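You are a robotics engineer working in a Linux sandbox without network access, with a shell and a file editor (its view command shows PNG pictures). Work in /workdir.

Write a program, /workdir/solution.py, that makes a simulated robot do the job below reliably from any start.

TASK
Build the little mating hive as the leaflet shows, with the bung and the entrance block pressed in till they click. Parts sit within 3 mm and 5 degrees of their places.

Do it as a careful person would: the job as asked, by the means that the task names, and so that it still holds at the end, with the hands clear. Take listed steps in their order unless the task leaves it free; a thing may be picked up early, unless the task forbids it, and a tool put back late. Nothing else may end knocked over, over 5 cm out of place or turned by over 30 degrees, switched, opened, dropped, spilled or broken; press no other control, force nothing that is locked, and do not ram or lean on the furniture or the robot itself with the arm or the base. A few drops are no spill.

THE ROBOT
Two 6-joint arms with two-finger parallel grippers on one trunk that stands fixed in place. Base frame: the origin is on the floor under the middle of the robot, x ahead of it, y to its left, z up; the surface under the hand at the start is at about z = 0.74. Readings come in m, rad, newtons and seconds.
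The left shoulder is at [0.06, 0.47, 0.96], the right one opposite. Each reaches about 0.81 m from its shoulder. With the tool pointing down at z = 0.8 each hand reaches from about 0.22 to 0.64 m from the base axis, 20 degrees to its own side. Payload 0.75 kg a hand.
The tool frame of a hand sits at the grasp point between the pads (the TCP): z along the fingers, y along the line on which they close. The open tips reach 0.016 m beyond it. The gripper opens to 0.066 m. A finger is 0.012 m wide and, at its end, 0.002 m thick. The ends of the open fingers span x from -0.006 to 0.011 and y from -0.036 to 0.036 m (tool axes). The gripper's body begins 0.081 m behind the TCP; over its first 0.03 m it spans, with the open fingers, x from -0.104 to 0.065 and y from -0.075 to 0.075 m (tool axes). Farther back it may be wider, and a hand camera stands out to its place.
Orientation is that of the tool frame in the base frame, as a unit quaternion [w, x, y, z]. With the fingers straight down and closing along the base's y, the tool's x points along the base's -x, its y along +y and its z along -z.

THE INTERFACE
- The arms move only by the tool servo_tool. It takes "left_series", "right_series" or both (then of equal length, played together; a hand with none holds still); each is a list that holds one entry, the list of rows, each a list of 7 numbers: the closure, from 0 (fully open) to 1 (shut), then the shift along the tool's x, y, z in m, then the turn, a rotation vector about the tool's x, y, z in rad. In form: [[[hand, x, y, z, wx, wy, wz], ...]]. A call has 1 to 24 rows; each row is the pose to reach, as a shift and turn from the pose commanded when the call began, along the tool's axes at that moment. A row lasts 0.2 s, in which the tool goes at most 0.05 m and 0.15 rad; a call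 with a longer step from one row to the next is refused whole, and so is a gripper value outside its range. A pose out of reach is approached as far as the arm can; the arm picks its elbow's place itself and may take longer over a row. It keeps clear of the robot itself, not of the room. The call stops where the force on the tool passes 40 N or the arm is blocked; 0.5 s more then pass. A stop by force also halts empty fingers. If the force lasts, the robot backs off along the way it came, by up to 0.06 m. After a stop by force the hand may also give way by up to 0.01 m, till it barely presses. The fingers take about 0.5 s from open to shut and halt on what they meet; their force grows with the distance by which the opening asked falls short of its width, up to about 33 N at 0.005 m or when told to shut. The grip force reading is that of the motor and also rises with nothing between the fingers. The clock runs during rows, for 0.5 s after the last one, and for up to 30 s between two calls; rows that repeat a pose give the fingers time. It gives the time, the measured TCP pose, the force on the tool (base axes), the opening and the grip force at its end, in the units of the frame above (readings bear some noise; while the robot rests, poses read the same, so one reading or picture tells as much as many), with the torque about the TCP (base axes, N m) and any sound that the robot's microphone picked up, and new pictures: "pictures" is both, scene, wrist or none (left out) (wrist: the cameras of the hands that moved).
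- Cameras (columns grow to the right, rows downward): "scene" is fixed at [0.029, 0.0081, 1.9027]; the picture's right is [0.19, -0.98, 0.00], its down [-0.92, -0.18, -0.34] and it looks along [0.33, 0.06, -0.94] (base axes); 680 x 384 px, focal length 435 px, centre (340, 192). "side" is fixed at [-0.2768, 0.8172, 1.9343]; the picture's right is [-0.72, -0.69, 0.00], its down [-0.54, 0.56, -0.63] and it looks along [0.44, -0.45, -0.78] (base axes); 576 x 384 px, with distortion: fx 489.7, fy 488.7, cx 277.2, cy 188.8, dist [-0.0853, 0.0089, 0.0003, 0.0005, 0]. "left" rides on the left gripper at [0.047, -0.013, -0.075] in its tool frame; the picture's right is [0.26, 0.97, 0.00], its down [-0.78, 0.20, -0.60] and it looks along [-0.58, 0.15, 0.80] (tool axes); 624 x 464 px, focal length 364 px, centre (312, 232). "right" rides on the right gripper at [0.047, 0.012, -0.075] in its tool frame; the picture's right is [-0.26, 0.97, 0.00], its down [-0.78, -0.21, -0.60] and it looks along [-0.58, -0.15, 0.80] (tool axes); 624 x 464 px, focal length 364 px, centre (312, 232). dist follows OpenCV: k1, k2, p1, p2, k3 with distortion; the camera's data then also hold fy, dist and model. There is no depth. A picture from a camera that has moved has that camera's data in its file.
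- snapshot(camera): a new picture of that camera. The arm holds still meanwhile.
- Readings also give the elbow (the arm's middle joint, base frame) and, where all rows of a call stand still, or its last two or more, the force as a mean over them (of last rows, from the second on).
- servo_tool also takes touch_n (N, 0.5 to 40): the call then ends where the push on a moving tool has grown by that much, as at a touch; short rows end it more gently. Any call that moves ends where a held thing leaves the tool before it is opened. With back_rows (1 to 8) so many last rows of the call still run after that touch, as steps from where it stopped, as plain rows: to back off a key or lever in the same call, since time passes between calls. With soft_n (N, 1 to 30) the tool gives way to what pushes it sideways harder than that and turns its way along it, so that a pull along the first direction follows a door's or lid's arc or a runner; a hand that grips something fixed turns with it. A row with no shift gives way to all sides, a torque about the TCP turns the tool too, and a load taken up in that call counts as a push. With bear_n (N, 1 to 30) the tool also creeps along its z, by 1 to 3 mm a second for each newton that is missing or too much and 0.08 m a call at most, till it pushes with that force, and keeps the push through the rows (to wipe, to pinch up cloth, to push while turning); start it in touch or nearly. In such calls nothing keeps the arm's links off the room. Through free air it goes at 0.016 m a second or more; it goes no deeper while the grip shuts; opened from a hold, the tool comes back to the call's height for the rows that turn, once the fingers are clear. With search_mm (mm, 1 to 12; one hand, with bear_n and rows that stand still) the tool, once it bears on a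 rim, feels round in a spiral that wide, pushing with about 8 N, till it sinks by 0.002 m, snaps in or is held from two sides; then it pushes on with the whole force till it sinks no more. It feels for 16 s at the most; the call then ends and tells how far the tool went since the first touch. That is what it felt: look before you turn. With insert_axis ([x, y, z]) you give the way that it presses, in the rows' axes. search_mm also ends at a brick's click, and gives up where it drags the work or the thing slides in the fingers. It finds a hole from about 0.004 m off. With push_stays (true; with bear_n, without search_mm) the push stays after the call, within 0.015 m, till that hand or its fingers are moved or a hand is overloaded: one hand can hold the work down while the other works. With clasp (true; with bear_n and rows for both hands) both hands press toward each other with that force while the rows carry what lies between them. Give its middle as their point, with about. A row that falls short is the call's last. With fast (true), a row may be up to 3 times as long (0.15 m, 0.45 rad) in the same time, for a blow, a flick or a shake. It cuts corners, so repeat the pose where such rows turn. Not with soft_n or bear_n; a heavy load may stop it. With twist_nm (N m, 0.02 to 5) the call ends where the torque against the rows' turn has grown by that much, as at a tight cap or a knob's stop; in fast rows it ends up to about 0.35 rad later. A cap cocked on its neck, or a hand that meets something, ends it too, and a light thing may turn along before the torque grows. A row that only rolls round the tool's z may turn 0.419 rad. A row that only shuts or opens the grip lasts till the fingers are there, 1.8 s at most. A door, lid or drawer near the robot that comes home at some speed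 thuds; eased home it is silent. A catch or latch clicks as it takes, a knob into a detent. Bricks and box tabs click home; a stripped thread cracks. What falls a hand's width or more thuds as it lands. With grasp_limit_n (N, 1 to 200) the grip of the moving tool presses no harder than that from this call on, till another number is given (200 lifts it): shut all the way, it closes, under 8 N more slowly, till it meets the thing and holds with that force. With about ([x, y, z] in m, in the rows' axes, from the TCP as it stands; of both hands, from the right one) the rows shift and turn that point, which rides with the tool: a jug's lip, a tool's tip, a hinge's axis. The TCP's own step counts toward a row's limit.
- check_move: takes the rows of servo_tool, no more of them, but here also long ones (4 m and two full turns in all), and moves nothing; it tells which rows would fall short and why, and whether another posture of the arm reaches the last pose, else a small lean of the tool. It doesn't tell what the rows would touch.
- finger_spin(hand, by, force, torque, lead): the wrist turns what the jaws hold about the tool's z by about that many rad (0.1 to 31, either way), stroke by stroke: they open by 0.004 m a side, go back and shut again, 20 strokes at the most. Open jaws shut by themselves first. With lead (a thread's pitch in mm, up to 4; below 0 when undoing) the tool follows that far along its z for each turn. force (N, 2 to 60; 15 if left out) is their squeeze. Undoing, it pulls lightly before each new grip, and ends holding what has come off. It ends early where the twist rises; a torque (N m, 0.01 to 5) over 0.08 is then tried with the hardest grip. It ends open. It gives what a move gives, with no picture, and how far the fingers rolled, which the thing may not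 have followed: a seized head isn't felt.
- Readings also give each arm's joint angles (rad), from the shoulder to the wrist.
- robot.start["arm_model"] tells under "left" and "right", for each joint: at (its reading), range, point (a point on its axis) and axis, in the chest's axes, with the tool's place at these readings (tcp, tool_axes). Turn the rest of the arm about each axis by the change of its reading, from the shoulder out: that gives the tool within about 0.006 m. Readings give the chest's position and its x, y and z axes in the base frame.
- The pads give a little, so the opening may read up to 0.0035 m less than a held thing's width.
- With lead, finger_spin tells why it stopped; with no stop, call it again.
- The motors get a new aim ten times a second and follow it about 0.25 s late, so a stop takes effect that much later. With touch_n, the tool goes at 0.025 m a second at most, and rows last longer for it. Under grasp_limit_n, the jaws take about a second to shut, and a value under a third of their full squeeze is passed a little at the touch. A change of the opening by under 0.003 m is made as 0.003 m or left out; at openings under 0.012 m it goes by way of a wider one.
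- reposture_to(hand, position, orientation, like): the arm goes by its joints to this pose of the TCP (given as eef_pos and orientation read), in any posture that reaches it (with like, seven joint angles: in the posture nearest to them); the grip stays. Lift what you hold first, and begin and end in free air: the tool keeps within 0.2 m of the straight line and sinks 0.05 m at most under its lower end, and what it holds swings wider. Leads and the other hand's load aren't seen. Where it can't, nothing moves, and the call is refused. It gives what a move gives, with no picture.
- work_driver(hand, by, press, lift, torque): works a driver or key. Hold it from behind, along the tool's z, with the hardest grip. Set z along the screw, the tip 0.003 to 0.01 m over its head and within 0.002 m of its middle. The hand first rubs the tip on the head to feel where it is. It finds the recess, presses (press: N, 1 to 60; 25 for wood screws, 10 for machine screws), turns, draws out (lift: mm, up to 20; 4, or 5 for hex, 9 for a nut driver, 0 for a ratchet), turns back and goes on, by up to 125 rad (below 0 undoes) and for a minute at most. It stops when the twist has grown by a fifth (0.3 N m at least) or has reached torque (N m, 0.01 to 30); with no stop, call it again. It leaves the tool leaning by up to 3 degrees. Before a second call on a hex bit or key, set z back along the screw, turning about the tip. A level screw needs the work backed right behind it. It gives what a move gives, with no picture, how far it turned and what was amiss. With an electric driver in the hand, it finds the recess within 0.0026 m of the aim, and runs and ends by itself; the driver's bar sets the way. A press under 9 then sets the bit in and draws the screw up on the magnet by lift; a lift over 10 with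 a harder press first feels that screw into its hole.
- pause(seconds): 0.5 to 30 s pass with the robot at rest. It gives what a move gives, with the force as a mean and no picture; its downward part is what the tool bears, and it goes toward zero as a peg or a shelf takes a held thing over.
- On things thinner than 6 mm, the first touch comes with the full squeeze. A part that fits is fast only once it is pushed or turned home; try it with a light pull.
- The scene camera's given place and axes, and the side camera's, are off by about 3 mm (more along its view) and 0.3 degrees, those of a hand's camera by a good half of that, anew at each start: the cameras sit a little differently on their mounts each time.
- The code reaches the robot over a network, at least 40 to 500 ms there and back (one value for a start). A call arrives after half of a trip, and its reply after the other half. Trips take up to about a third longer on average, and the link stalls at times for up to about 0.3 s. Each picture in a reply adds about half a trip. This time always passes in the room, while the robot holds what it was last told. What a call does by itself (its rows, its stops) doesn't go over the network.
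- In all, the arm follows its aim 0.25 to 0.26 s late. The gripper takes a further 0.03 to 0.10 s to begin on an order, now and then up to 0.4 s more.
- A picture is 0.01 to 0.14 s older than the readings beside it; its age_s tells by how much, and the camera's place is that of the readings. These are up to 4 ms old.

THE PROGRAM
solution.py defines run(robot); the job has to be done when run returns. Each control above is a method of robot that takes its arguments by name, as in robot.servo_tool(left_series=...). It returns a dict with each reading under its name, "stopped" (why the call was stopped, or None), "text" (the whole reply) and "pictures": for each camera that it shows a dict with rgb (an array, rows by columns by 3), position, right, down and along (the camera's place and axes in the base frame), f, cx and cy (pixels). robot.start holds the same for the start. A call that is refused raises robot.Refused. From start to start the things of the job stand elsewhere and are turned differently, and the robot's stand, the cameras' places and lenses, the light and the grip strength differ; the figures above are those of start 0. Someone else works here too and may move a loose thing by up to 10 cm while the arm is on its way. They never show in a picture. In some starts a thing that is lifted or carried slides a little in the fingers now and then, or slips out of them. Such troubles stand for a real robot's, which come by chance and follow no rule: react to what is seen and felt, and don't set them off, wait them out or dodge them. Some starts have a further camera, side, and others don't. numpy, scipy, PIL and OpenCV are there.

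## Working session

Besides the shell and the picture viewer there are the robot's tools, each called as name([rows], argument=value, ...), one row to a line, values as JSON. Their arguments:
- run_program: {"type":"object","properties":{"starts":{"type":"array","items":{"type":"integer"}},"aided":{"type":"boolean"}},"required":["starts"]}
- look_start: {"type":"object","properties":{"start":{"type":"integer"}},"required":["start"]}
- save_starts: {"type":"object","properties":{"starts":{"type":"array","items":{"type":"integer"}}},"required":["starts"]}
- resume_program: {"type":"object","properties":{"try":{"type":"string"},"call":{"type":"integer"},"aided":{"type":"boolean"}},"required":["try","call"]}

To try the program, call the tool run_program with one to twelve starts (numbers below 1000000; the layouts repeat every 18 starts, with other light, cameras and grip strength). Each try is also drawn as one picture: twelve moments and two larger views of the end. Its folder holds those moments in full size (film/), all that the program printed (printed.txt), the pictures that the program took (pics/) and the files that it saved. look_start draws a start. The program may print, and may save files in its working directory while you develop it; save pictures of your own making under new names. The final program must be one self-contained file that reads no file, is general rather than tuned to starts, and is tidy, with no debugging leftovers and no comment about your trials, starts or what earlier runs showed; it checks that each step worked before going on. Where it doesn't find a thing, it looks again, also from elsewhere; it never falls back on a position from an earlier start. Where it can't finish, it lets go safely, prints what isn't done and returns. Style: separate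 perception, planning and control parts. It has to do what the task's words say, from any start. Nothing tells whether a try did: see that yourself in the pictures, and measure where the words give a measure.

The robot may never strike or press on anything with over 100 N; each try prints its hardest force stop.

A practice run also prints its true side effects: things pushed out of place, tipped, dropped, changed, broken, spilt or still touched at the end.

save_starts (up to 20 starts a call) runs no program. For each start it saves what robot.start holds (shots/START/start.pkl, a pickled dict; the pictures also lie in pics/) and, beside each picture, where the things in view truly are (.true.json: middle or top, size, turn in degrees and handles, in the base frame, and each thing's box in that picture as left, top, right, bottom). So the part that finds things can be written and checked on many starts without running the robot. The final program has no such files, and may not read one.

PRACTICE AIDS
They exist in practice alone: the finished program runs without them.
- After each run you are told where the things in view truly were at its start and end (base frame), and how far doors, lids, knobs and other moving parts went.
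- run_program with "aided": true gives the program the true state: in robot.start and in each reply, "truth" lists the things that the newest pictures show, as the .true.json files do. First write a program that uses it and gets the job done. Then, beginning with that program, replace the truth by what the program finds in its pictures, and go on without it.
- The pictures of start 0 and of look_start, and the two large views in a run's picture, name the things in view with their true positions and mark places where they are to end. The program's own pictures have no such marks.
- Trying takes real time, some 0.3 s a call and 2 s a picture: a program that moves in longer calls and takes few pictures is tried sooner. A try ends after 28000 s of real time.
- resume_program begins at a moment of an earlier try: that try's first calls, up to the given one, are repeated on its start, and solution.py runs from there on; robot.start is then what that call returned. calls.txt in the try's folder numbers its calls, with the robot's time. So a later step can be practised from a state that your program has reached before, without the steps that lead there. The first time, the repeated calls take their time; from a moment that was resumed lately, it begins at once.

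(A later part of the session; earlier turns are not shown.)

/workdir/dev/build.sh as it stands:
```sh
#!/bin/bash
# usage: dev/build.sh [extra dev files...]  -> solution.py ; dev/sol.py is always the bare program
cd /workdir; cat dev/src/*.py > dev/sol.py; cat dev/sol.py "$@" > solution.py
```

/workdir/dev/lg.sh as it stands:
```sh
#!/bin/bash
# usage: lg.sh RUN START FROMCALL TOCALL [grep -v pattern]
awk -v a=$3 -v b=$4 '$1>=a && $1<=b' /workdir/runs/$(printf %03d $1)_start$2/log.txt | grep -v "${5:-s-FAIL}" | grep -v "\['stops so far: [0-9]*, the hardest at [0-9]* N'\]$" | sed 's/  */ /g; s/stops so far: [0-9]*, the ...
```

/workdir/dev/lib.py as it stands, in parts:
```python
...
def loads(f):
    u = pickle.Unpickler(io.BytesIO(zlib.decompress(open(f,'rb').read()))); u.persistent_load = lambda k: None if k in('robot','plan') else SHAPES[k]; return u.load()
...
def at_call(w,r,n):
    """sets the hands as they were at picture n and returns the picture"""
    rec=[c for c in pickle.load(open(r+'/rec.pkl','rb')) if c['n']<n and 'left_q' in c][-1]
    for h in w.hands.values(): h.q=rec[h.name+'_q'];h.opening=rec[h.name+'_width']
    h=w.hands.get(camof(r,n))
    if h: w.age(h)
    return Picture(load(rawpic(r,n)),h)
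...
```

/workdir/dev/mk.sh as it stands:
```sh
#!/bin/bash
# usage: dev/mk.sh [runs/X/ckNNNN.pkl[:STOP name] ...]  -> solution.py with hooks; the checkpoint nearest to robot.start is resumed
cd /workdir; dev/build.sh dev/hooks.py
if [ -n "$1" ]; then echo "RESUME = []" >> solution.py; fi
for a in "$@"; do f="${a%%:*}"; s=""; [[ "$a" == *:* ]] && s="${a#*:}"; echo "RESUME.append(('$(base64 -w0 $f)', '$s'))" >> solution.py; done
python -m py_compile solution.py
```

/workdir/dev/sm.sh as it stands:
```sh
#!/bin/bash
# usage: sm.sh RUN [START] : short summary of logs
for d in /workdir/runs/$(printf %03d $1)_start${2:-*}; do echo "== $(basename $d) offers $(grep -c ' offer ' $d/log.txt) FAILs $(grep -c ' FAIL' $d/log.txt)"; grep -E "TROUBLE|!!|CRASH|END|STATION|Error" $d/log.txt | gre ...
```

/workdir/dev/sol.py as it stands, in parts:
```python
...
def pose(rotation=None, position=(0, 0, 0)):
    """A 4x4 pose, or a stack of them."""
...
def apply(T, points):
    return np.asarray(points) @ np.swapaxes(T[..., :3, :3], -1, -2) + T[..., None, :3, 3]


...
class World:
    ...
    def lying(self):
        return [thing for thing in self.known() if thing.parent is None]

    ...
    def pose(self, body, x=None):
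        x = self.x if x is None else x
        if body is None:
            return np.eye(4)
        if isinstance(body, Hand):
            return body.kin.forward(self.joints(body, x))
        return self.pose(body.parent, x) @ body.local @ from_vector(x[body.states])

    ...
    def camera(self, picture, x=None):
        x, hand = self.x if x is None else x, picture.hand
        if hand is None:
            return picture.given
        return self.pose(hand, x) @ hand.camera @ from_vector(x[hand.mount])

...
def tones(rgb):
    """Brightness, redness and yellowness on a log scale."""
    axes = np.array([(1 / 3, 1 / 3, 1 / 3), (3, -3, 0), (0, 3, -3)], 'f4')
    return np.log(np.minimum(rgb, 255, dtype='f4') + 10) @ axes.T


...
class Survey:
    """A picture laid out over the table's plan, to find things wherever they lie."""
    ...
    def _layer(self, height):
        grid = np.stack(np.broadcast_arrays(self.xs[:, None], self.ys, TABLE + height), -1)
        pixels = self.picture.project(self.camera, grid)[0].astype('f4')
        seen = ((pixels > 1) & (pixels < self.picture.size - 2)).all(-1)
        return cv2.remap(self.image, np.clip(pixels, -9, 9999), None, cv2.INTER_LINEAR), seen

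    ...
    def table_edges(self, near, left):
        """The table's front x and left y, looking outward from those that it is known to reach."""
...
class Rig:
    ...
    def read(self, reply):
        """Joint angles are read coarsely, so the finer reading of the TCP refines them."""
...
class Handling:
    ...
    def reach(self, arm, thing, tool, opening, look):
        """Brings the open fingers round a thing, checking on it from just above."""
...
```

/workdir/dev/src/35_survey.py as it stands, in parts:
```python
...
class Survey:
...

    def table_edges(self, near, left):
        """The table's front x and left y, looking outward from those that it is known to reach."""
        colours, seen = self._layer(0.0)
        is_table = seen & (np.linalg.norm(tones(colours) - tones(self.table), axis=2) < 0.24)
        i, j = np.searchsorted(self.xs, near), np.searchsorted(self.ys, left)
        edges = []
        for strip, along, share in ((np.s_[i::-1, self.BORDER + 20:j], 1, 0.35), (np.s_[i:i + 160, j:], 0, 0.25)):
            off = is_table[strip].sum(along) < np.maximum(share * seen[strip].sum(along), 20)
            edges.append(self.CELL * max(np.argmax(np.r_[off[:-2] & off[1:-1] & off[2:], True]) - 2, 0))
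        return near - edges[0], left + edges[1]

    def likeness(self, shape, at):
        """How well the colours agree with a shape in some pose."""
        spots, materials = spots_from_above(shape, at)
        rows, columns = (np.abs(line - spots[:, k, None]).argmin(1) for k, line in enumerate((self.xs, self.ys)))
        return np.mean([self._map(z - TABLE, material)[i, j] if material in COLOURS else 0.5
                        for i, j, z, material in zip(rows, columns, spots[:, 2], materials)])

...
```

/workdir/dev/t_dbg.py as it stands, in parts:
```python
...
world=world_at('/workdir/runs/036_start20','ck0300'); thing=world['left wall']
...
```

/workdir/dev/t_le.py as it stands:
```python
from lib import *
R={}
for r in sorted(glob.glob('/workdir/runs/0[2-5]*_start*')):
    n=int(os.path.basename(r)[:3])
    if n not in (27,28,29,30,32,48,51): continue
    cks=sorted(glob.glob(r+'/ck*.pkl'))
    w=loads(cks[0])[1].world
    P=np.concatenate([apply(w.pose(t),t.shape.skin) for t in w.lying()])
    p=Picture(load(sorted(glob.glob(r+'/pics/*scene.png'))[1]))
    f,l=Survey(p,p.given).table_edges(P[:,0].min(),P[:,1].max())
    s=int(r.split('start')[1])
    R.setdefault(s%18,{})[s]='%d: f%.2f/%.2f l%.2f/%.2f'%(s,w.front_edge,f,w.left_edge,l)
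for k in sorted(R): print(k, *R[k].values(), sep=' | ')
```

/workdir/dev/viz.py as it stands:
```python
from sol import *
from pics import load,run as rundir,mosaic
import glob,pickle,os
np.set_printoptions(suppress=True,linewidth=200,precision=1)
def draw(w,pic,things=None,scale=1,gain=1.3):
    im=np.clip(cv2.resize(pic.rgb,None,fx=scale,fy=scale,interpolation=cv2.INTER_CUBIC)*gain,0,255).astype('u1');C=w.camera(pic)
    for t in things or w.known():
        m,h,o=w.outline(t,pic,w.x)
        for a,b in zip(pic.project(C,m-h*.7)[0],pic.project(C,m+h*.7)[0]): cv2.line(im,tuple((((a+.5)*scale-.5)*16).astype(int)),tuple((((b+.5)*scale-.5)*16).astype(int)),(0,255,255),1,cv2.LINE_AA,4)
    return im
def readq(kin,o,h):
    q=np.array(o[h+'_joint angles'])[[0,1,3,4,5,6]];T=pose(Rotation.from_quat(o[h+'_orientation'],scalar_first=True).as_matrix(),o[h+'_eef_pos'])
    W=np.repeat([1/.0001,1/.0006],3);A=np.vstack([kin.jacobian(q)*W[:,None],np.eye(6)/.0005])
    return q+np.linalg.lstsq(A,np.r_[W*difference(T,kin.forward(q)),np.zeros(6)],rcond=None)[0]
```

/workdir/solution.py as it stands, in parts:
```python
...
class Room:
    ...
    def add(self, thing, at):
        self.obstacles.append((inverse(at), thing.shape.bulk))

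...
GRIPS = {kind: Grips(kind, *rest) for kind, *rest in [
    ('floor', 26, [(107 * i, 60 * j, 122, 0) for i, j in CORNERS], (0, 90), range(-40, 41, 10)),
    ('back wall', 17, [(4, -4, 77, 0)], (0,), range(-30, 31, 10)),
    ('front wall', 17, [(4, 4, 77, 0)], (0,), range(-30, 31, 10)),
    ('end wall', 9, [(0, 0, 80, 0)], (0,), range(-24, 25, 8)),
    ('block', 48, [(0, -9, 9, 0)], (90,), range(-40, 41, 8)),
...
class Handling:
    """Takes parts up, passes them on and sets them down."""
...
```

```bash
cd /workdir; grep -h EDGES runs/052_start*/log.txt; for s in 69 73 82 83; do dev/sm.sh 52 $s; done; grep -E "RESCUE|PARK|DONE (feeder|excl|frame 4)" runs/052_start69/log.txt runs/052_start73/log.txt | cut -c5-190; cat > dev/chk.py <<'EOF'
"""usage: chk.py < lines 'start: x y yaw ; ...' in the reply's order (floor back end end front feeder excl f f f f crown roof block bung), mm"""
import sys,numpy as np
names='floor back end end front feeder excl f1 f2 f3 f4 crown roof block bung'.split()
ref=dict(floor=(0,0),back=(0,0),end=(0,0))
for l in sys.stdin:
    if not l.strip(): continue
    s,rest=l.split(':'); rows=[[float(v) for v in r.split()] if r.strip()!='-' else None for r in rest.split(';')]
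    P=np.array([r[:2] for r in rows[1:5]]); yaw=np.radians(rows[0][2])
    d=P[1]-P[2]; y2=np.arctan2(d[1],d[0]); y2+=np.pi*np.round((yaw-y2)/np.pi); 
    y2=yaw+np.clip((y2-yaw+np.pi)%(2*np.pi)-np.pi,-.0087,.0087)
    R=np.array([[np.cos(y2),np.sin(y2)],[-np.sin(y2),np.cos(y2)]])
    o=np.array(rows[0][:2])+15*R[1]
    print(s,' '.join('%s(%.0f,%.0f)'%(n,*(R@(np.array(r[:2])-o))) for n,r in list(zip(names,rows))[1:] if r))
EOF
python dev/chk.py <<'EOF'
69: 356 89 -165;375 21;464 102;258 47;346 128;-;314 62;340 68;371 78;404 85;436 94;360 75;360 74;343 140;285 55
73: 380 196 -164;399 128;487 210;282 153;370 235;311 161;340 168;365 175;396 184;428 193;459 202;384 182;385 181;366 246;309 161
56: 395 193 -165;414 125;502 207;297 150;384 233;325 158;354 166;378 172;410 181;442 191;474 199;399 180;400 179;381 244;324 159
79: 405 168 -159;430 101;511 191;311 116;391 205;339 126;367 137;391 145;423 157;453 168;484 180;410 154;411 154;387 216;337 127
80: 423 171 -165;440 103;530 184;323 130;413 210;352 137;381 144;406 152;438 159;470 167;501 177;427 157;426 157;410 222;351 137
81: 379 116 179;378 45;486 99;273 103;380 156;302 101;332 101;358 100;391 100;424 101;457 100;379 102;379 101;380 168;301 103
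82: 335 115 180;336 44;441 99;229 99;335 155;258 100;289 99;314 99;348 100;381 98;414 99;334 101;335 100;335 167;256 101
83: 334 149 179;333 78;441 132;228 137;334 189;257 135;287 134;313 135;346 134;379 134;412 133;335 134;335 135;335 201;257 135
EOF
```

```text
27 75s  EDGES 0.260 0.719
24 69s  EDGES 0.211 0.672
22 59s  EDGES 0.176 0.810
23 64s  EDGES 0.258 0.709
25 69s  EDGES 0.269 0.769
22 63s  EDGES 0.264 0.661
23 62s  EDGES 0.214 0.658
24 68s  EDGES 0.214 0.753
== 052_start69 offers 22 FAILs 6
136 313s STATION 360 81 -164 2.0
873 1601s END cpu 196 []
== 052_start73 offers 21 FAILs 12
87 169s TROUBLE in drag the floor is not under the hand
93 182s !! MOVED floor 492 126 -115 -> 512 188 -115
109 215s STATION 383 182 -164 0.8
821 1269s END cpu 197 []
== 052_start82 offers 22 FAILs 3
116 258s STATION 339 98 180 0.9
824 1339s !! ['stopped in row 3 (left hand): the force on the tool passed its limit at 40 N (the readings are from after the stop); the commanded pose is now the measured one'] ('left', [0
834 1353s TROUBLE in build the bung is not in its place
911 1516s END cpu 187 []
== 052_start83 offers 26 FAILs 17
159 310s STATION 340 138 179 0.7
447 696s TROUBLE in build the feeder is not in its place
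959 1480s END cpu 229 []
/052_start69/log.txt:27 77s    PARK left feeder 293 -130 162 -> 300 540 120
/052_start69/log.txt:55 141s    PARK left block 296 156 -70 -> 440 540 180
/052_start69/log.txt:75 180s    PARK left bung 281 60 -150 -> 540 540 0
/052_start69/log.txt:430 796s  DONE feeder [ 0.1  0.6 -0.4] misfit 0.28 hive 362 80 -165
/052_start69/log.txt:493 912s  DONE excluder [-0.9  0.   0. ] misfit 0.49 hive 361 80 -164 feeder [78.3  0.7 15.4]
/052_start69/log.txt:739 1322s  DONE frame 4 [-0.4  0.2 -0.2] misfit 0.49 hive 360 79 -164 feeder [78.3  0.2 15.4]
/052_start73/log.txt:25 67s    PARK left feeder 289 135 155 -> 220 100 0
/052_start73/log.txt:44 96s    PARK left block 220 244 -68 -> 340 640 180
/052_start73/log.txt:67 137s    PARK left bung 292 257 -60 -> 440 700 0
/052_start73/log.txt:380 588s  DONE feeder [-0.5  0.7 -0.6] misfit 0.49 hive 387 184 -164
/052_start73/log.txt:439 689s  DONE excluder [-0.5  0.1  0.2] misfit 0.27 hive 387 184 -164 feeder [77.9  0.6 15.5]
/052_start73/log.txt:690 1027s  DONE frame 4 [-0.4  0.9 -0.1] misfit 0.42 hive 386 186 -164 feeder [77.   0.3 15.3]
69 back(-1,56) end(-108,0) end(106,0) front(-0,-55) excl(48,0) f1(21,1) f2(-12,-1) f3(-45,1) f4(-79,1) crown(-0,-0) roof(0,1) block(-1,-68) bung(77,-0)
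73 back(-0,56) end(-107,0) end(106,0) front(-1,-55) feeder(76,0) excl(46,1) f1(20,1) f2(-12,1) f3(-45,1) f4(-78,0) crown(-0,-0) roof(-1,1) block(0,-67) bung(78,-0)
56 back(-0,56) end(-107,0) end(106,0) front(-0,-56) feeder(77,0) excl(47,0) f1(22,1) f2(-11,1) f3(-45,-1) f4(-78,0) crown(-0,-1) roof(-1,-0) block(-0,-68) bung(78,-1)
79 back(0,57) end(-107,1) end(106,1) front(0,-55) feeder(77,1) excl(46,1) f1(21,2) f2(-13,2) f3(-45,2) f4(-78,2) crown(0,-0) roof(-1,0) block(-0,-66) bung(78,-0)
80 back(1,55) end(-107,-1) end(107,-1) front(-0,-55) feeder(77,-0) excl(47,1) f1(21,-1) f2(-11,0) f3(-44,1) f4(-77,-1) crown(-0,-0) roof(1,-1) block(-0,-68) bung(78,-0)
81 back(-0,56) end(-107,-0) end(106,-0) front(-0,-55) feeder(77,1) excl(47,1) f1(21,1) f2(-12,1) f3(-45,-1) f4(-78,-0) crown(-0,-1) roof(-0,-0) block(-0,-67) bung(78,-1)
82 back(-1,56) end(-106,1) end(106,1) front(0,-55) feeder(77,0) excl(46,1) f1(21,1) f2(-13,-0) f3(-46,2) f4(-79,1) crown(1,-1) roof(0,0) block(0,-67) bung(79,-1)
83 back(-1,56) end(-107,-1) end(106,-1) front(1,-55) feeder(77,1) excl(47,1) f1(21,-1) f2(-12,-0) f3(-45,-1) f4(-78,-1) crown(-1,-0) roof(-1,-1) block(0,-67) bung(77,1)
```

```bash
cd /workdir; dev/lg.sh 52 56 22 28 | cut -c1-150 | tail -4; echo; dev/lg.sh 52 82 795 875 | cut -c1-230 | grep -v "s-fit\|sight"; echo; dev/lg.sh 52 83 395 500 | cut -c1-170 | grep -v "s-fit\|sight\| fit "; cd dev; python - <<'EOF'
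from lib import *
r='/workdir/runs/052_start56'
w=loads(sorted(glob.glob(r+'/ck*.pkl'))[0])[1].world
P=np.concatenate([apply(w.pose(t),t.shape.skin) for t in w.lying()])
p=at_call(w,r,27);S=Survey(p,w.camera(p))
c,seen=S._layer(0.0);u=np.linalg.norm(tones(c)-tones(S.table),axis=2)
a=np.clip(c,0,255).astype('u1')[...,::-1].copy();b=np.dstack([(u<.24)*seen*255]*3).astype('u1')
i,j=np.searchsorted(S.xs,P[:,0].min()),np.searchsorted(S.ys,P[:,1].max())
print(S.table,S.table_edges(P[:,0].min(),P[:,1].max()))
for im in (a,b): cv2.rectangle(im,(int(j),int(i)),(im.shape[1]-1,int(i)+160),(0,0,255),1)
top=np.hstack([a,b])[::-1,::-1]; raw=p.rgb[...,::-1]
cv2.imwrite('/workdir/view/w.png',np.vstack([top,np.pad(raw,[(0,0),(0,top.shape[1]-raw.shape[1]),(0,0)])]))
EOF
```

```text
27 bring_floor
28 glance floor 0.58 ~4/1, rack 0.59 ~0/0, holder 0.67 ~5/-0, block 0.67 ~0/0, feeder 0.62 ~0/0, crown 0.51 ~4/1, bung 0.76 ~3/83, roof 0.80 ~0/-180
28 park_part feeder
28 sight feeder left

801 fit floor [800, 801] 0.88 chi 5/17 fl0.84x62 ba0.79x30 cr0.92x153 | 0.98x47 0.86x198 
801 fit bung [800, 801] 0.92 chi 1/6 bu0.92x40 | 0.96x31 0.78x9 
801 offset [-0.9 0.7 5.8 11.3 4.3 0.8]
812 press 1.4 [-10 -1] | 1.8 [-7 -2] | 2.3 [-9 -2] | 2.6 [-13 -2] | 3.0 [-16 -2] | 3.6 [-22 -2] | 3.8 [-23 -2] | 4.9 [-25 -2] | 6.6 [-24 -2] | 6.7 [-31 -2] | 6.8 [ 2 -1]
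814 fit floor [813, 814] 0.86 chi 4/16 fl0.86x57 ba0.58x30 cr0.89x146 | 0.98x42 0.84x191 
814 fit bung [813, 814] 0.90 chi 2/6 bu0.90x37 | 0.89x31 0.92x6 
814 held moved [-0.1 0.1 -1.9 1.5 57.4 -0.1] w 30.2
814 offset [ 0.1 -0.1 0.8 -4.3 57.5 -3.6]
824 !! ['stopped in row 3 (left hand): the force on the tool passed its limit at 40 N '] ('left', [0.2576, 0.1039, 0.8788], [-2.2, 2.4, -1.6], 0.0302)
825 press -0.4 [ 0 -2] | -0.1 [-3 -2] | -0.1 [-13 -2] | -0.1 [-13 -1] | -0.1 [-18 -2] | -0.1 [-16 -1] | -0.1 [-21 -1] | -0.1 [-31 -2] | -0.1 [-33 -1] | 0.0 [2 3] | 0.0 [0
827 fit floor [826, 827] 0.90 chi 11/16 fl0.88x57 ba0.62x30 cr0.93x146 | 1.00x44 0.87x189 
827 fit bung [826, 827] 0.90 chi 1/6 bu0.90x38 | 0.87x31 1.00x7 
827 held moved [ 0.1 -0. -0.1 1.7 25.8 -0. ] w 30.2
827 offset [ 0. 0. 1.1 -2. 25.4 9.4]
834 fit floor [834] 0.86 chi 25/20 fl0.91x213 fr1.00x19 bl0.77x23 cr0.74x119 bu0.88x38 
834 TROUBLE in build the bung is not in its place
834 CHECKPOINT recover
834 recover
838 CHECKPOINT bung
838 build bung
838 push_home
842 fit bung [842] 0.98 chi 2/10 bu0.98x32 fl0.97x61 cr1.00x35 
849 !! ['heard: snap']
850 press 0.1 [-7 -2] | 0.1 [-8 -3] | 0.8 [-11 -3] | 1.1 [-13 -2]snap | 1.2 [-1 -3]
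854 fit floor [854] 0.88 chi 14/19 fl0.93x211 fr1.00x20 bl0.82x23 cr0.74x120 bu0.92x40 
854 DONE bung [ 0.9 -1.5 1.3] misfit 0.94 hive 340 98 -180
854 CHECKPOINT roof
854 build roof
855 glance holder 0.59 ~12/-1, roof 0.83 ~0/0
859 fit roof [859] 0.95 chi 10/6 ro0.95x152 
859 pick right roof
861 fit roof [861] 0.94 chi 2/5 ro0.94x94 
863 fit roof [863] 0.95 chi 1/5 ro0.95x95 
867 close err [-0.3 0.5 -1.6 -4.6 -2.3 1.5] lean 40 pad [-30. 0. 37.] q [ -3 93 117 70 134 -212] width 21.6
870 fit roof [870] 0.96 chi 1/5 ro0.96x74 
870 pass_on roof
870 MEET no 65/124 pad [ 0. 0. 37.] z [-0.3 0. -0.9] y [0. 1. 0.] w 22 at [300. 40. 920.] up [ 0. 0. 100.]
875 fit roof [874, 875] 0.95 chi 1/11 ro0.95x193 | 0.98x120 0.92x73 

396 offset [ -0.1 -1.2 108. -1.2 -1.5 -1.1]
404 offset [ 0.5 -0.9 90.1 -3.8 -3. -4.8]
407 offset [ 1.6 0.1 81. 5.6 -12.4 -6.7]
407 offer 0.0 0.003
410 offset [ 0.2 1.3 8.9 1. -2.6 -4.1]
418 offset [-0.4 -1.1 -0.1 2.9 6.3 -0.4]
418 offer 0.0 0.003
421 offset [-0.5 -0.6 9. 2.9 3.1 -0.2]
430 offset [ 0.5 2.4 0.1 7.2 -4. 0.8]
430 offer 0.0 0.003
433 FAIL feeder [432, 433] 0.73 chi 1/7 fe0.73x101 | 0.74x87 0.71x14 
433 held moved [-0.9 -0. 0.1 1.3 35.9 0.3] w 4.9
433 offset [ 2. 0.5 8.4 1.2 -33.6 1.5]
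442 offset [ 0.4 0.6 0.6 5.4 -14.2 -1.1]
442 release
447 TROUBLE in build the feeder is not in its place
447 CHECKPOINT recover
447 recover
452 CHECKPOINT feeder
452 build feeder
453 glance floor 0.52 ~10/1, rack 0.67 ~13/180, holder 0.75 ~8/1, crown 0.59 ~0/-0, bung 0.88 ~11/-75, roof 0.82 ~0/0
456 pick left feeder
462 close err [ 0.9 -0. -0.5 2.7 -2.3 3.8] lean 0 pad [ 0. 0. 84.] q [101 31 189 1 94 98] width 4.9
465 WELL feeder off 1.1 0.00 gap 10.8 cost 0.0
470 offset [ 0.1 2.1 157.5 9.7 0.5 -10.5]
470 WELL feeder off 1.1 0.00 gap 10.8 cost 0.0
470 offer 0.124 0.008
473 offset [ 0.8 0.9 130.8 -4.2 1.2 -2.8]
482 offset [ -0.3 -0.5 115.2 -12.4 -1.4 3.1]
485 offset [ 0.6 0.2 102.9 1.6 -4. 1.6]
485 offer 0.1 0.008
488 offset [ -0.2 -0.1 108.8 -1. 1.4 2.5]
495 offset [ -0.4 -0.9 91. -11.2 0.3 4.8]
498 offset [ 1.2 0.9 79.6 9.9 -7.8 -1.5]
498 offer 0.0 0.003
[118.6  98.2  70.3] (np.float64(0.2869810180672022), np.float64(0.5992143391268012))
```

View /workdir/view/w.png

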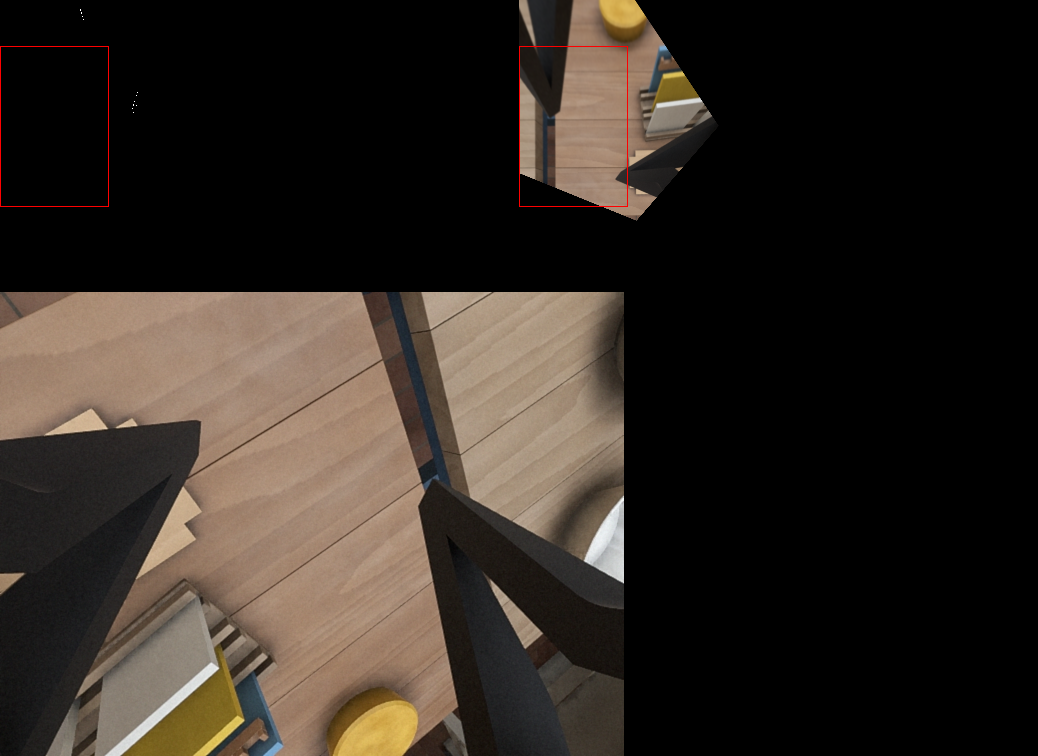

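```bash
cd /workdir/dev; cat > e_tmp.py <<'EOF'
import re
s=open('src/35_survey.py').read()
a=s.index('    def table_edges(self'); b=s.index('    def likeness(self')
s=s[:a]+'''    def table_edges(self, near, left):
        """The table's front x and left y, looking outward from those that it is known to reach."""
        def extent(lines, seen, colour, share):
            alike = seen & (np.linalg.norm(tones(lines) - tones(colour), axis=2) < 0.24)
            off = alike.sum(1) < np.maximum(share * seen.sum(1), 20)
            return self.CELL * max(np.argmax(np.r_[off[:-2] & off[1:-1] & off[2:], True]) - 2, 0)

        colours, seen = self._layer(0.0)
        i, j = np.searchsorted(self.xs, near), np.searchsorted(self.ys, left)
        ahead, beside = np.s_[i::-1, self.BORDER + 20:j], np.s_[i:i + 160, j:]
        first = colours[beside][:, :10][seen[beside][:, :10]]
        colour = np.median(first, axis=0) if len(first) else self.table
        return (near - extent(colours[ahead], seen[ahead], self.table, 0.35),
                left + extent(colours[beside].swapaxes(0, 1), seen[beside].T, colour, 0.25))

'''+s[b:]
open('src/35_survey.py','w').write(s)
EOF
python e_tmp.py; ./build.sh; sed -i 's/(27,28,29,30,32,48,51)/(27,28,29,30,32,48,51,52)/' t_le.py; python t_le.py | sed 's/f[0-9.]*\/[0-9.]* //g'; python - <<'EOF'
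from lib import *
r='/workdir/runs/052_start56'
w=loads(sorted(glob.glob(r+'/ck*.pkl'))[0])[1].world
P=np.concatenate([apply(w.pose(t),t.shape.skin) for t in w.lying()])
p=at_call(w,r,27);S=Survey(p,w.camera(p))
print(S.table,S.table_edges(P[:,0].min(),P[:,1].max()))
EOF
cat src/64_fitting.py
```

```text
0 | 18: l0.83/0.83 | 36: l0.81/0.81 | 54: l0.82/0.82 | 72: l0.82/0.82
1 | 19: l0.81/0.82 | 37: l0.82/0.82 | 55: l0.64/0.81 | 73: l0.81/0.81
2 | 20: l0.81/0.81 | 38: l0.81/0.80 | 56: l0.72/0.72 | 74: l0.82/0.82
3 | 21: l0.80/0.80 | 39: l0.82/0.82 | 57: l0.81/0.81 | 75: l0.78/0.81
4 | 58: l0.79/0.82 | 76: l0.82/0.82
5 | 41: l0.71/0.71 | 59: l0.71/0.71 | 77: l0.62/0.71
6 | 24: l0.76/0.76 | 42: l0.76/0.76 | 60: l0.71/0.76 | 78: l0.76/0.76
7 | 25: l0.72/0.72 | 61: l0.72/0.72 | 79: l0.71/0.71
8 | 44: l0.77/0.77 | 62: l0.76/0.77 | 80: l0.77/0.77
9 | 45: l0.67/0.67 | 63: l0.66/0.66 | 81: l0.66/0.66
10 | 28: l0.66/0.66 | 46: l0.66/0.66 | 64: l0.66/0.66 | 82: l0.66/0.66
11 | 29: l0.68/0.76 | 47: l0.69/0.77 | 65: l0.63/0.76 | 83: l0.75/0.75
12 | 30: l0.64/0.76 | 48: l0.77/0.77 | 66: l0.68/0.78
13 | 49: l0.67/0.67 | 67: l0.66/0.66
14 | 32: l0.82/0.82 | 50: l0.81/0.82 | 68: l0.80/0.80
15 | 51: l0.67/0.67 | 69: l0.67/0.67
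16 | 34: l0.65/0.66 | 52: l0.65/0.65 | 70: l0.67/0.67
17 | 35: l0.70/0.70 | 53: l0.70/0.71 | 71: l0.71/0.71
[118.6  98.2  70.3] (np.float64(0.2869810180672022), np.float64(0.8092143391268012))
class Fitting:
    """Lowers the part that the left hand holds into its place, while the right hand's camera watches."""

    SIDEWAYS = np.array([0, 0, 0, 0.7, -0.7, 0, 1.3, -1.3]) / 1000

    def __init__(self, job, thing):
        self.world, self.rig, self.lookout, self.handling = job.world, job.rig, job.lookout, job.handling
        self.arm, self.helper, self.floor = job.left, job.right, job.floor
        self.thing, self.gates = thing, GATES[thing.kind]
        places = places_of(thing)
        tools = self.world.pose(self.floor) @ places @ self.world.relative(self.arm.hand, thing)
        self.seat = places[effort(self.arm.kin, tools, self.gates[0] + 0.02).argmin()]
        self.foot, self.aside = shift(z=thing.shape.bounds[2, 0]), np.eye(4)

    @property
    def place(self):
        """Where on the floor the part is to go."""
        return self.seat

    def tool(self, rise=0.0, out=0.0):
        """The tool's pose that has the part this far above its place, and in front of it."""
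        return (self.world.pose(self.floor) @ shift(0, -out, rise) @ self.place @ self.aside
                @ self.world.relative(self.arm.hand, self.thing))

    def offset(self):
        """The part's foot against its place: shifts and turns in the part's axes."""
        return to_vector(inverse(self.place @ self.foot) @ self.world.relative(self.thing, self.floor) @ self.foot)

    def drops(self):
        """How much lower than in its middle the part's foot is at its +x end and at its +y side."""
        return self.offset()[[4, 3]] * [1, -1] * self.thing.shape.bounds[:2, 1]

    def height(self):
        """How far the highest corner of the part's foot is above its place."""
        return self.offset()[2] + np.abs(self.drops()).sum()

    def hover(self):
        """The tool's pose from which the fitting begins."""
        return self.tool(self.gates[0] + 0.03)

    def approach(self, tool):
        """Brings the left hand to a pose over the hive, and posts the right hand's camera clear of its way down."""
        self.handling.make_way(self.helper, self.arm, self.arm.solve(tool))
        self.arm.travel(self.arm.solve(tool))
        floor, room = self.world.pose(self.floor), Room(self.world, self.helper.hand, opening=FULL_OPENING)
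        room.add_arm(self.arm.hand, self.arm.solve(shift(z=-self.gates[0] - 0.03) @ tool), FULL_OPENING)
        room.add(self.thing, floor @ self.place)
        outline = self.thing.shape.corners * [1.15, 1.15, 0] + np.tile([[0, 0, -0.02], [0, 0, 0.025]], (4, 1))
        points = apply(floor @ shift(z=self.gates[0]) @ self.place @ self.foot, outline)
        face = (floor @ self.place)[:3, 1] if self.thing.kind.endswith('wall') else None
        self.lookout.view(self.helper, points, 0.24, 0.7, room, self.thing.watched_from, face)
        self.thing.watched_from.append(self.helper.q)

    def look(self, cameras=HANDS):
        pictures = [self.rig.picture(name) for name in cameras]
        before = self.world.pose(self.floor)
        if not self.lookout.confirm(self.floor, pictures):
            raise Trouble('the hive is not seen')
        if np.linalg.norm((self.world.pose(self.floor) - before)[:3, 3]) > 0.03:
            raise Trouble('the hive has moved')
        self.handling.check_held(self.thing, pictures)

    def touched(self):
        """Allows for what a touch may have done to the part in the fingers and to the hive."""
        self.handling.loosen(self.thing, 0.7)
        self.world.doubt(self.floor, NUDGED)

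    def bring_over(self):
        self.approach(self.hover())
        self.handling.loosen(self.thing, 0.5)
        self.look()
        if not is_well_held(self.world, self.thing):
            raise Trouble(f'the {self.thing.name} has shifted in the fingers')

    def line_up(self, rise):
        """Brings the part to a height over its place; if it is seen to stay higher, lifts it and comes again."""
        for _ in range(3):
            self.arm.straight(self.tool(rise), 0.008)
            self.look()
            if self.height() < rise + 0.008:
                return
            self.arm.lift([0, 0, 0.015], step=0.008)
        raise Trouble(f'the {self.thing.name} catches on something')

    def offer(self, gate, depth):
        """Lines the part up over a rim and lowers it gently."""
        arm = self.arm
        self.line_up(gate + 0.008)
        point = self.world.relative(self.thing, arm.hand) @ self.foot
        for rise in (0.006, 0.0045, 0.003):
            arm.settle(self.tool(gate + rise), 0.0004, point, 2)
        self.lower(gate - depth)

    def lower(self, rise):
        self.arm.straight(self.tool(rise), 0.003, free=False)
        self.touched()
        self.look()

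    def is_past(self, gate, misses):
        """Whether the part is seen to be past a rim and to go on down, or to be home if the rim is a low one."""
        if gate > 0.03:
            if self.height() > gate - 0.002 or np.linalg.norm(self.offset()[3:5]) > 0.027:
                return False
            self.lower(gate - 0.02)
            return self.height() < gate - 0.012
        accepted = 1.6 if gate else min(0.45 + 0.07 * misses, 0.85)
        return self.height() < 0.0035 and misfit(self.thing, self.world.relative(self.thing, self.floor)) < accepted

    def pass_gate(self, gate):
        """Offers the part to a rim. If it keeps missing, aims toward its lower end and swings the other aside."""
        half, downhill, self.aside = self.thing.shape.bounds[:2, 1], np.zeros(2), np.eye(4)
        for misses, sideways in enumerate(self.SIDEWAYS):
            if misses > 1 and gate:
                low = np.sign(self.drops()) * (np.abs(self.drops()) > 0.001)
                downhill = 0.6 * downhill + 0.0007 * low
                across = np.eye(2)[half.argmin()] * sideways / (2 if low.any() else 1)
                self.aside = shift(*downhill + across) @ turn(2, np.linalg.det([across, low]) / half.max())
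            self.offer(gate, 0.008 if gate > 0.03 else gate + 0.003)
            if self.is_past(gate, misses):
                return
        raise Trouble(f'the {self.thing.name} does not go in')

    def turn_back(self):
        """Has the grooves hold a wall that has swung in the fingers, while the hand turns back about the pads."""
        world, hand, thing = self.world, self.arm.hand, self.thing
        self.arm.straight(self.tool(0.07), 0.008, free=False)
        held = world.relative(thing, hand)
        swings = np.array([to_vector(held @ tool)[3:] for tool in GRIPS[thing.kind].tools])
        swing = swings[(crowding_costs(thing.name) + np.linalg.norm(swings, axis=1) ** 2).argmin(), 1]
        held = PAD @ turn(1, -swing) @ inverse(PAD) @ held
        world.put(thing, hand, held, GRIPPED, inverse(held) @ PAD)
        self.arm.straight(self.tool(0.06), 0.004, free=False)

    def insert(self):
        for gate in self.gates:
            self.pass_gate(gate)
        if self.gates[-1] > 0.03:
            if is_cramped(self.world, self.thing):
                self.turn_back()
            self.arm.straight(self.tool(-0.004), 0.008, free=False)
            if self.offset()[2] > 0.004:
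                raise Trouble(f'the {self.thing.name} sticks on its way down')

    def release(self):
        """Lets go, and sees where the part and its loose neighbours have come to rest."""
        world, loose = self.world, self.world['feeder']
        self.handling.let_go(self.arm, self.thing, self.floor, self.place, SEATED, 0.007)
        world.doubt(self.floor, 3 * NUDGED)
        if loose.parent is self.floor and self.thing.kind in ('feeder', 'excluder'):
            world.doubt(loose, 3 * NUDGED)
        if not self.lookout.confirm(self.thing, [self.rig.picture(name) for name in HANDS]):
            self.lookout.locate(self.thing, self.arm)
        if self.thing.kind == 'end wall':
            self.lookout.check_roll(self.thing, self.place, self.arm)

    def fit(self):
        self.bring_over()
        self.insert()
        self.release()


class PressFitting(Fitting):
    """A push fit: the part is started in its hole and then pressed till it clicks.

    WAY is the push's direction on the floor; FACE is where shut fingertips can push on the part.
    """

    WAY = FACE = None

    def backing(self, force):
        """The aims of the arms that take up the push."""
        return {}

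    def hears_click(self):
        return 'snap' in self.rig.heard or 'click' in self.rig.heard

    def press(self, goal, point):
        """Has a point on the tool push ever harder, with the tool kept straight."""
        arm, axes, trim = self.arm, self.world.pose(self.floor)[:3, :3], np.zeros(6)
        with contextlib.suppress(Stopped):
            for force in range(3, 34, 3):
                if self.hears_click() or force > 15 and np.linalg.norm(arm.hand.force) > 37:
                    break
                trimmed = goal @ point @ from_vector(trim) @ inverse(point)
                push = axes @ (force * np.array(self.WAY) - [0, 0, 3])
                self.rig.play({arm: [arm.pushing(trimmed, push, point)] * 3, **self.backing(force)})
                trim[3:] += 0.8 * arm.error(goal)[3:] @ (goal @ point)[:3, :3]
        with contextlib.suppress(Stopped):
            self.rig.relax([arm, *self.backing(0)])
        self.thing.clicked = self.hears_click()
        self.world.doubt(self.floor, 2 * NUDGED)

    def insert(self):
        for _ in range(2):
            self.start_in()
            self.press(self.tool(), self.world.relative(self.thing, self.arm.hand) @ self.thing.shape.middle)
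            if self.thing.clicked:
                return
            self.handling.loosen(self.thing, 2)
            self.look()

    def push_home(self):
        """Presses with the shut fingertips on a part that sticks in its hole."""
        world, arm, thing = self.world, self.arm, self.thing
        grip = GRIPS[thing.kind].tools[fitting_costs(arm.kin, thing, world.pose(self.floor)).argmin()]
        tools = places_of(thing) @ self.FACE @ pose(grip[:3, :3]) @ inverse(TIP)
        chosen = tools[effort(arm.kin, world.pose(self.floor) @ tools, 0.03).argmin()]

        def tool(out):
            ahead = (world.relative(thing, self.floor) - PLACES[thing.name])[:3, 3]
            return world.pose(self.floor) @ shift(*ahead - out * np.round(self.WAY)) @ chosen

        arm.prepare(0)
        self.approach(tool(0.03))
        if not self.lookout.confirm(thing, [self.rig.picture('left')]):
            raise Trouble(f'the {thing.name} is not seen')
        arm.straight(tool(0.008), 0.008)
        arm.settle(tool(0.004), 0.001, TIP, 2)
        arm.straight(tool(0), 0.004, free=False)
        self.press(tool(0), TIP)
        arm.straight(tool(0.02), 0.008, free=False)
        world.put(thing, self.floor, self.place if thing.clicked else world.relative(thing, self.floor), 2 * SEATED)

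    def stand_down(self):
        """Lets go of the part if it is in its hole, where it must not be lifted."""
        thing = self.thing
        if thing.parent is self.arm.hand and (thing.clicked or self.has_entered()):
            at = self.place if thing.clicked else self.world.relative(thing, self.floor)
            self.handling.let_go(self.arm, thing, self.floor, at, SEATED, 0.007)
            self.world.doubt(self.floor, 4 * NUDGED)

    def fit(self):
        self.rig.heard = ''
        try:
            if self.thing.parent is self.arm.hand:
                self.bring_over()
                self.insert()
            else:
                self.push_home()
        finally:
            self.stand_down()
        self.lookout.locate(self.floor, self.arm)


class BungFitting(PressFitting):
    WAY, FACE = (0, 0, -1), mm(z=22)

    def look(self, cameras=HANDS):
        self.world.doubt(self.world['crown'], 0.5 * NUDGED)
        super().look(cameras)

    @property
    def place(self):
        return self.world.relative(self.world['crown'], self.floor) @ inverse(PLACES['crown']) @ self.seat

    def has_entered(self):
        x, y, z = self.offset()[:3]
        return np.hypot(x, y) < 0.005 and z + max(np.hypot(x, y) - 0.001, 0) < self.gates[0] - 0.0005

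    def start_in(self):
        for _ in range(5):
            if self.has_entered():
                return
            self.offer(self.gates[0], self.gates[0] + 0.003)
        if np.linalg.norm(self.offset()[:2]) > 0.002:
            raise Trouble('the bung does not go in')


class BlockFitting(PressFitting):
    """Slides the block into the entrance, while the right hand's fingertips back the hive."""

    WAY, FACE = (0, 1, -0.1), mm(0, -19.5, 9)
    STAND_OFF = mm(0, 20, 35)
    brace = None

    @property
    def place(self):
        return shift(x=self.world.relative(self.world['front wall'], self.floor)[0, 3]) @ self.seat

    def set_brace(self):
        world, arm = self.world, self.helper
        floor, room = world.pose(self.floor), Room(world, arm.hand, self.lookout.group(self.floor), 0, other_arm=False)
        gaps = np.min([room.tool_clearance(floor @ off @ BRACES) for off in (np.eye(4), mm(y=10), self.STAND_OFF)], 0)
        costs = effort(arm.kin, floor @ BRACES) + BRACE_COSTS + 2 * tightness(gaps, 0.003, 0.025)
        if not np.isfinite(costs.min()):
            raise Trouble('the right hand cannot back the hive')

        def brace(out):
            return world.pose(self.floor) @ mm(y=out) @ BRACES[costs.argmin()]

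        arm.prepare(0)
        arm.travel(arm.solve(floor @ self.STAND_OFF @ BRACES[costs.argmin()]))
        if not self.lookout.confirm(self.floor, [self.rig.picture('right')]):
            raise Trouble('the hive is not seen')
        self.brace = BRACES[costs.argmin()]
        arm.straight(brace(10), 0.01)
        arm.settle(brace(6), 0.001, TIP, 2)
        arm.straight(brace(0), 0.004, free=False)

    def backing(self, force):
        floor = self.world.pose(self.floor)
        return {self.helper: [self.helper.pushing(floor @ self.brace, -min(0.75 * force, 18) * floor[:3, 1], TIP)] * 3}

    def look(self, cameras=('left',)):
        super().look(cameras)

    def hover(self):
        return self.tool(0.025, 0.035)

    def approach(self, tool):
        self.lookout.clear_for(self.arm)
        self.arm.travel(self.arm.solve(tool))
        self.set_brace()

    def has_entered(self):
        x, y, z = self.offset()[:3]
        return -0.0075 < y < 0.005 and abs(x) < 0.004 and abs(z) < 0.006

    def slide_in(self, sideways):
        """Sets the block down on the sill and slides it along that into the entrance."""
        arm = self.arm
        self.draw_out()
        self.aside = shift(sideways)
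        arm.straight(self.tool(0.006, 0.015), 0.008)
        self.look()
        for rise, out in ((0.004, 0.012), (0.003, 0.0105)):
            arm.settle(self.tool(rise, out), 0.0004, self.world.relative(self.thing, arm.hand), 2)
        for rise, out in ((-0.003, 0.0095), (-0.002, -0.001)):
            arm.straight(self.tool(rise, out), 0.003, free=False)
        self.touched()
        self.look()

    def start_in(self):
        for sideways in self.SIDEWAYS[1:]:
            if not self.has_entered():
                self.slide_in(sideways)
        if not self.has_entered():
            raise Trouble('the block does not go in')
        self.aside = shift(*self.offset()[:3] * [1, 0, 1])

    def draw_out(self):
        if np.linalg.norm(self.offset()[:3]) < 0.012:
            self.arm.straight(self.tool(0.001, 0.014), 0.004, free=False)

    def stand_down(self):
        if self.brace is not None:
            self.helper.lift(self.world.pose(self.floor)[:3, :3] @ self.STAND_OFF[:3, 3], step=0.01)
        super().stand_down()
        if self.thing.parent is self.arm.hand:
            self.draw_out()
```

```bash
cd /workdir; dev/mk.sh 'runs/051_start69/ck0083.pkl:back wall'; cat >> solution.py <<'EOF'
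_pc, _hc, SEEN = picking_costs, holding_costs, set()
def picking_costs(w, hand, thing, station=None):
    c, t = _pc(w, hand, thing, station)
    return (c + np.inf if thing.kind in ('block', 'bung') and thing.name not in SEEN else c), t
def holding_costs(w, hand, thing):
    c = _hc(w, hand, thing).copy()
    if thing.name not in SEEN: c[:len(GRIPS[thing.kind].tools)] = np.inf
    return c
_su = Handling.scoop_up
def scoop_up(s, arm, thing, *a): SEEN.add(thing.name); _su(s, arm, thing, *a)
Handling.scoop_up = scoop_up
def PATCH(job): job.world.left_edge = 0.67
EOF
```

```text
(no output)
```

resume_program(try="051_start69", call=83)

```text
start 69: the program ran to its end; ended at 599 s after 134 calls; force stops 0; side effects: none; picture: runs/053_start69/film.png
truly, at the start (base frame, m): hive floor middle [0.513, 0.021, 0.81], turned -33.0 degrees; blue back wall middle [0.552, 0.325, 0.798], turned -102.0 degrees; white end wall middle [0.461, 0.414, 0.798], turned -102.0 degrees; white end wall middle [0.432, 0.281, 0.798], turned -102.0 degrees; yellow front wall middle [0.505, 0.335, 0.798], turned -102.0 degrees; green feeder middle [0.293, -0.132, 0.788], turned -19.0 degrees; white queen excluder middle [0.341, -0.443, 0.801], turned -77.0 degrees; small comb frame middle [0.297, -0.26, 0.805], turned -77.0 degrees; small comb frame middle [0.308, -0.306, 0.805], turned -77.0 degrees; small comb frame middle [0.319, -0.351, 0.805], turned -77.0 degrees; small comb frame middle [0.33, -0.397, 0.805], turned -77.0 degrees; crown board middle [0.315, 0.333, 0.751], turned -85.0 degrees; red hive roof middle [0.615, -0.307, 0.763], turned -82.0 degrees; red entrance block middle [0.293, 0.154, 0.748], turned -71.0 degrees; feed hole bung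 middle [0.283, 0.053, 0.751], turned 174.0 degrees; comb holder middle [0.319, -0.351, 0.788], turned -77.0 degrees
truly, at the end (base frame, m): hive floor middle [0.356, 0.094, 0.81], turned -164.0 degrees; blue back wall middle [0.552, 0.325, 0.798], turned -102.0 degrees; white end wall middle [0.461, 0.414, 0.798], turned -102.0 degrees; white end wall middle [0.432, 0.281, 0.798], turned -102.0 degrees; yellow front wall middle [0.505, 0.335, 0.798], turned -102.0 degrees; green feeder middle [0.605, 0.169, 0.788], turned -63.0 degrees; white queen excluder middle [0.341, -0.443, 0.801], turned -77.0 degrees; small comb frame middle [0.297, -0.26, 0.805], turned -77.0 degrees; small comb frame middle [0.308, -0.306, 0.805], turned -77.0 degrees; small comb frame middle [0.319, -0.351, 0.805], turned -77.0 degrees; small comb frame middle [0.33, -0.397, 0.805], turned -77.0 degrees; crown board middle [0.315, 0.333, 0.751], turned -85.0 degrees; red hive roof middle [0.615, -0.307, 0.763], turned -82.0 degrees; red entrance block middle [0.302, 0.519, 0.748], turned 180.0 degrees; feed hole bung middle [0.403, 0.514, 0.751], turned -35.0 degrees; comb holder middle [0.319, -0.351, 0.788], turned -77.0 degrees
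no clear way for the arm.
no clear way for the arm.
no clear way for the arm.
Not done: back wall, left wall, right wall, front wall, block, feeder, excluder, frame 1, frame 2, frame 3, frame 4, crown, bung, roof.
```

```bash
cd /workdir; grep -v "s-fit\| fit " runs/053_start69/log.txt | cut -c1-190 | head -90
```

```text
83 0s  CHECKPOINT recover
83 0s  recover
87 242s  CHECKPOINT floor
87 242s  bring_floor
88 242s   glance floor 0.53 ~3/-0, rack 0.59 ~0/0, holder 0.62 ~12/-1, block 0.68 ~0/-0, feeder 0.68 ~3/172, crown 0.54 ~2/-1, bung 0.60 ~0/0, roof 0.85 ~3/-2
88 242s   park_part block
88 242s    sight block left
90 251s     s-FAIL block [90] 0.53 chi 1/4 bl0.53x37 =0
90 251s    rescue block
90 251s     RESCUE block mid [294.3 155.2 748. ] up [ -0.   0. 100.] left no 536/22 pad [13. -4.  8.] z [ 0.4  0.  -0.9] y [ 0. -1.  0.] w 25 slant 0 open 42
90 251s     sight block left
92 267s      s-FAIL block [92] 0.56 chi 0/4 bl0.56x37 =0
92 267s     RESCUE block mid [294.3 155.1 748. ] up [ -0.   0. 100.] left no 536/22 pad [13. -4.  8.] z [ 0.4  0.  -0.9] y [ 0. -1.  0.] w 25 slant 0 open 42
92 267s     scoop_up left block 0.042
99 290s      close err [-0.8  0.5 -0.9 -5.  -0.5 -6.6] lean 23 pad [13.  -3.5  8. ] q [ 87  44 220  86  19 195] width 23.7
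102 299s      held moved [  1.   -0.    0.6   2.2 -15.4   2. ] w 23.7
102 299s    PARK left block 296 155 -71 -> 300 520 180
102 299s    set_down left block
111 315s   glance floor 0.56 ~3/-0, rack 0.59 ~0/0, holder 0.62 ~12/1, feeder 0.69 ~3/172, crown 0.54 ~2/-1, bung 0.58 ~0/0, roof 0.84 ~0/0
111 315s   park_part bung
111 315s    sight bung left
113 324s    rescue bung
113 324s     RESCUE bung mid [281.   58.9 750.8] up [  0.  -0. 100.] right no 372/60 pad [ 0.  9. 16.] z [ 0.  -0.7 -0.7] y [1. 0. 0.] w 28 slant 12 open 48
113 324s     sight bung right
117 350s     RESCUE bung mid [281.8  57.  750.8] up [ -0.   0. 100.] right no 400/60 pad [ 0.  9. 16.] z [ 0.  -0.7 -0.7] y [-1. -0.  0.] w 28 slant 0 open 42
117 350s     scoop_up right bung 0.042
122 364s      close err [-0.3  0.3 -0.3  0.9 -1.6 -5.1] lean 45 pad [ 0.   9.  16.5] q [ 91  88 142 109  84 118] width 30.0
125 369s      held moved [ 0.6  0.7  1.  -3.9 15.1  7.7] w 30.0
125 369s    PARK right bung 282 56 -151 -> 280 -120 0
125 369s    set_down right bung
134 388s   glance rack 0.59 ~0/0, holder 0.61 ~13/-1, feeder 0.69 ~3/172, crown 0.52 ~2/-1, roof 0.85 ~3/-2
134 388s   park_part bung
134 388s    sight bung left
134 388s     TROUBLE in sight no clear way for the arm
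134 388s  CHECKPOINT recover
134 388s  recover
136 394s  CHECKPOINT floor
136 394s  bring_floor
137 394s   glance rack 0.59 ~0/0, holder 0.61 ~13/-1, feeder 0.68 ~3/172, crown 0.50 ~5/-1, roof 0.85 ~0/0
137 394s   park_part bung
137 394s    sight bung left
137 394s     TROUBLE in sight no clear way for the arm
137 394s  CHECKPOINT recover
137 394s  recover
140 407s  CHECKPOINT floor
140 407s  bring_floor
141 407s   glance rack 0.59 ~0/0, holder 0.62 ~13/-1, block 0.18 @353 476 -90, feeder 0.68 ~3/172, crown 0.42 ~5/-3, roof 0.85 ~3/-2
141 407s   park_part bung
141 407s    sight bung left
141 407s     TROUBLE in sight no clear way for the arm
141 407s  CHECKPOINT recover
141 407s  recover
146 428s  CHECKPOINT floor
146 428s  bring_floor
147 428s   glance floor 0.53 ~3/-0, rack 0.59 ~0/0, holder 0.62 ~13/-1, feeder 0.68 ~3/172, crown 0.54 ~2/-1, bung 0.57 ~13/-120, roof 0.84 ~0/0
147 428s   park_part bung
147 428s    sight bung left
150 439s    PARK left bung 281 -116 0 -> 400 520 0
150 439s    pick left bung
159 454s     close err [ 1.1 -0.5 -1.3  6.2  1.3  1.6] lean 20 pad [ 0.   0.  13.5] q [116  98 101  18  83 264] width 30.3
162 457s    set_down left bung
171 476s   glance floor 0.56 ~3/-0, rack 0.59 ~0/0, holder 0.63 ~13/-1, block 0.21 @347 479 90, feeder 0.68 ~3/172, crown 0.52 ~2/-1, roof 0.85 ~0/0
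171 476s   drag
185 513s    s-FAIL floor [185] 0.29 chi 8/6 fl0.29x303 =0
185 513s    s-FAIL floor [185] 0.34 chi 12/6 fl0.34x266 =0
185 513s    s-FAIL floor [185] 0.22 chi 4/6 fl0.22x314 =0
186 513s   glance holder 0.63 ~13/-1, feeder 0.68 ~3/172, bung 0.58 ~5/60, roof 0.85 ~3/-2
186 513s   drag
198 543s    s-FAIL floor [198] 0.25 chi 2/6 fl0.25x183 =0
198 543s    s-FAIL floor [198] 0.27 chi 7/6 fl0.27x216 =0
198 543s    s-FAIL floor [198] 0.20 chi 4/6 fl0.20x358 =0
199 543s   glance holder 0.63 ~13/-1, feeder 0.68 ~3/178, bung 0.57 ~5/60, roof 0.85 ~0/0
199 543s   drag
213 579s    s-FAIL floor [213] 0.30 chi 2/6 fl0.30x458 =0
213 579s    s-FAIL floor [213] 0.31 chi 3/6 fl0.31x430 =0
214 579s   glance rack 0.59 ~0/-0, holder 0.63 ~13/-1, block 0.18 @353 497 90, feeder 0.68 ~3/172, bung 0.58 ~5/60, roof 0.84 ~3/-2
214 579s  STATION 361 84 -164 1.9
217 599s  END cpu 87 ['back wall', 'left wall', 'right wall', 'front wall', 'block', 'feeder', 'excluder', 'frame 1', 'frame 2', 'frame 3', 'frame 4', 'crown', 'bung', 'roof']
217 599s  CHECKPOINT end
```

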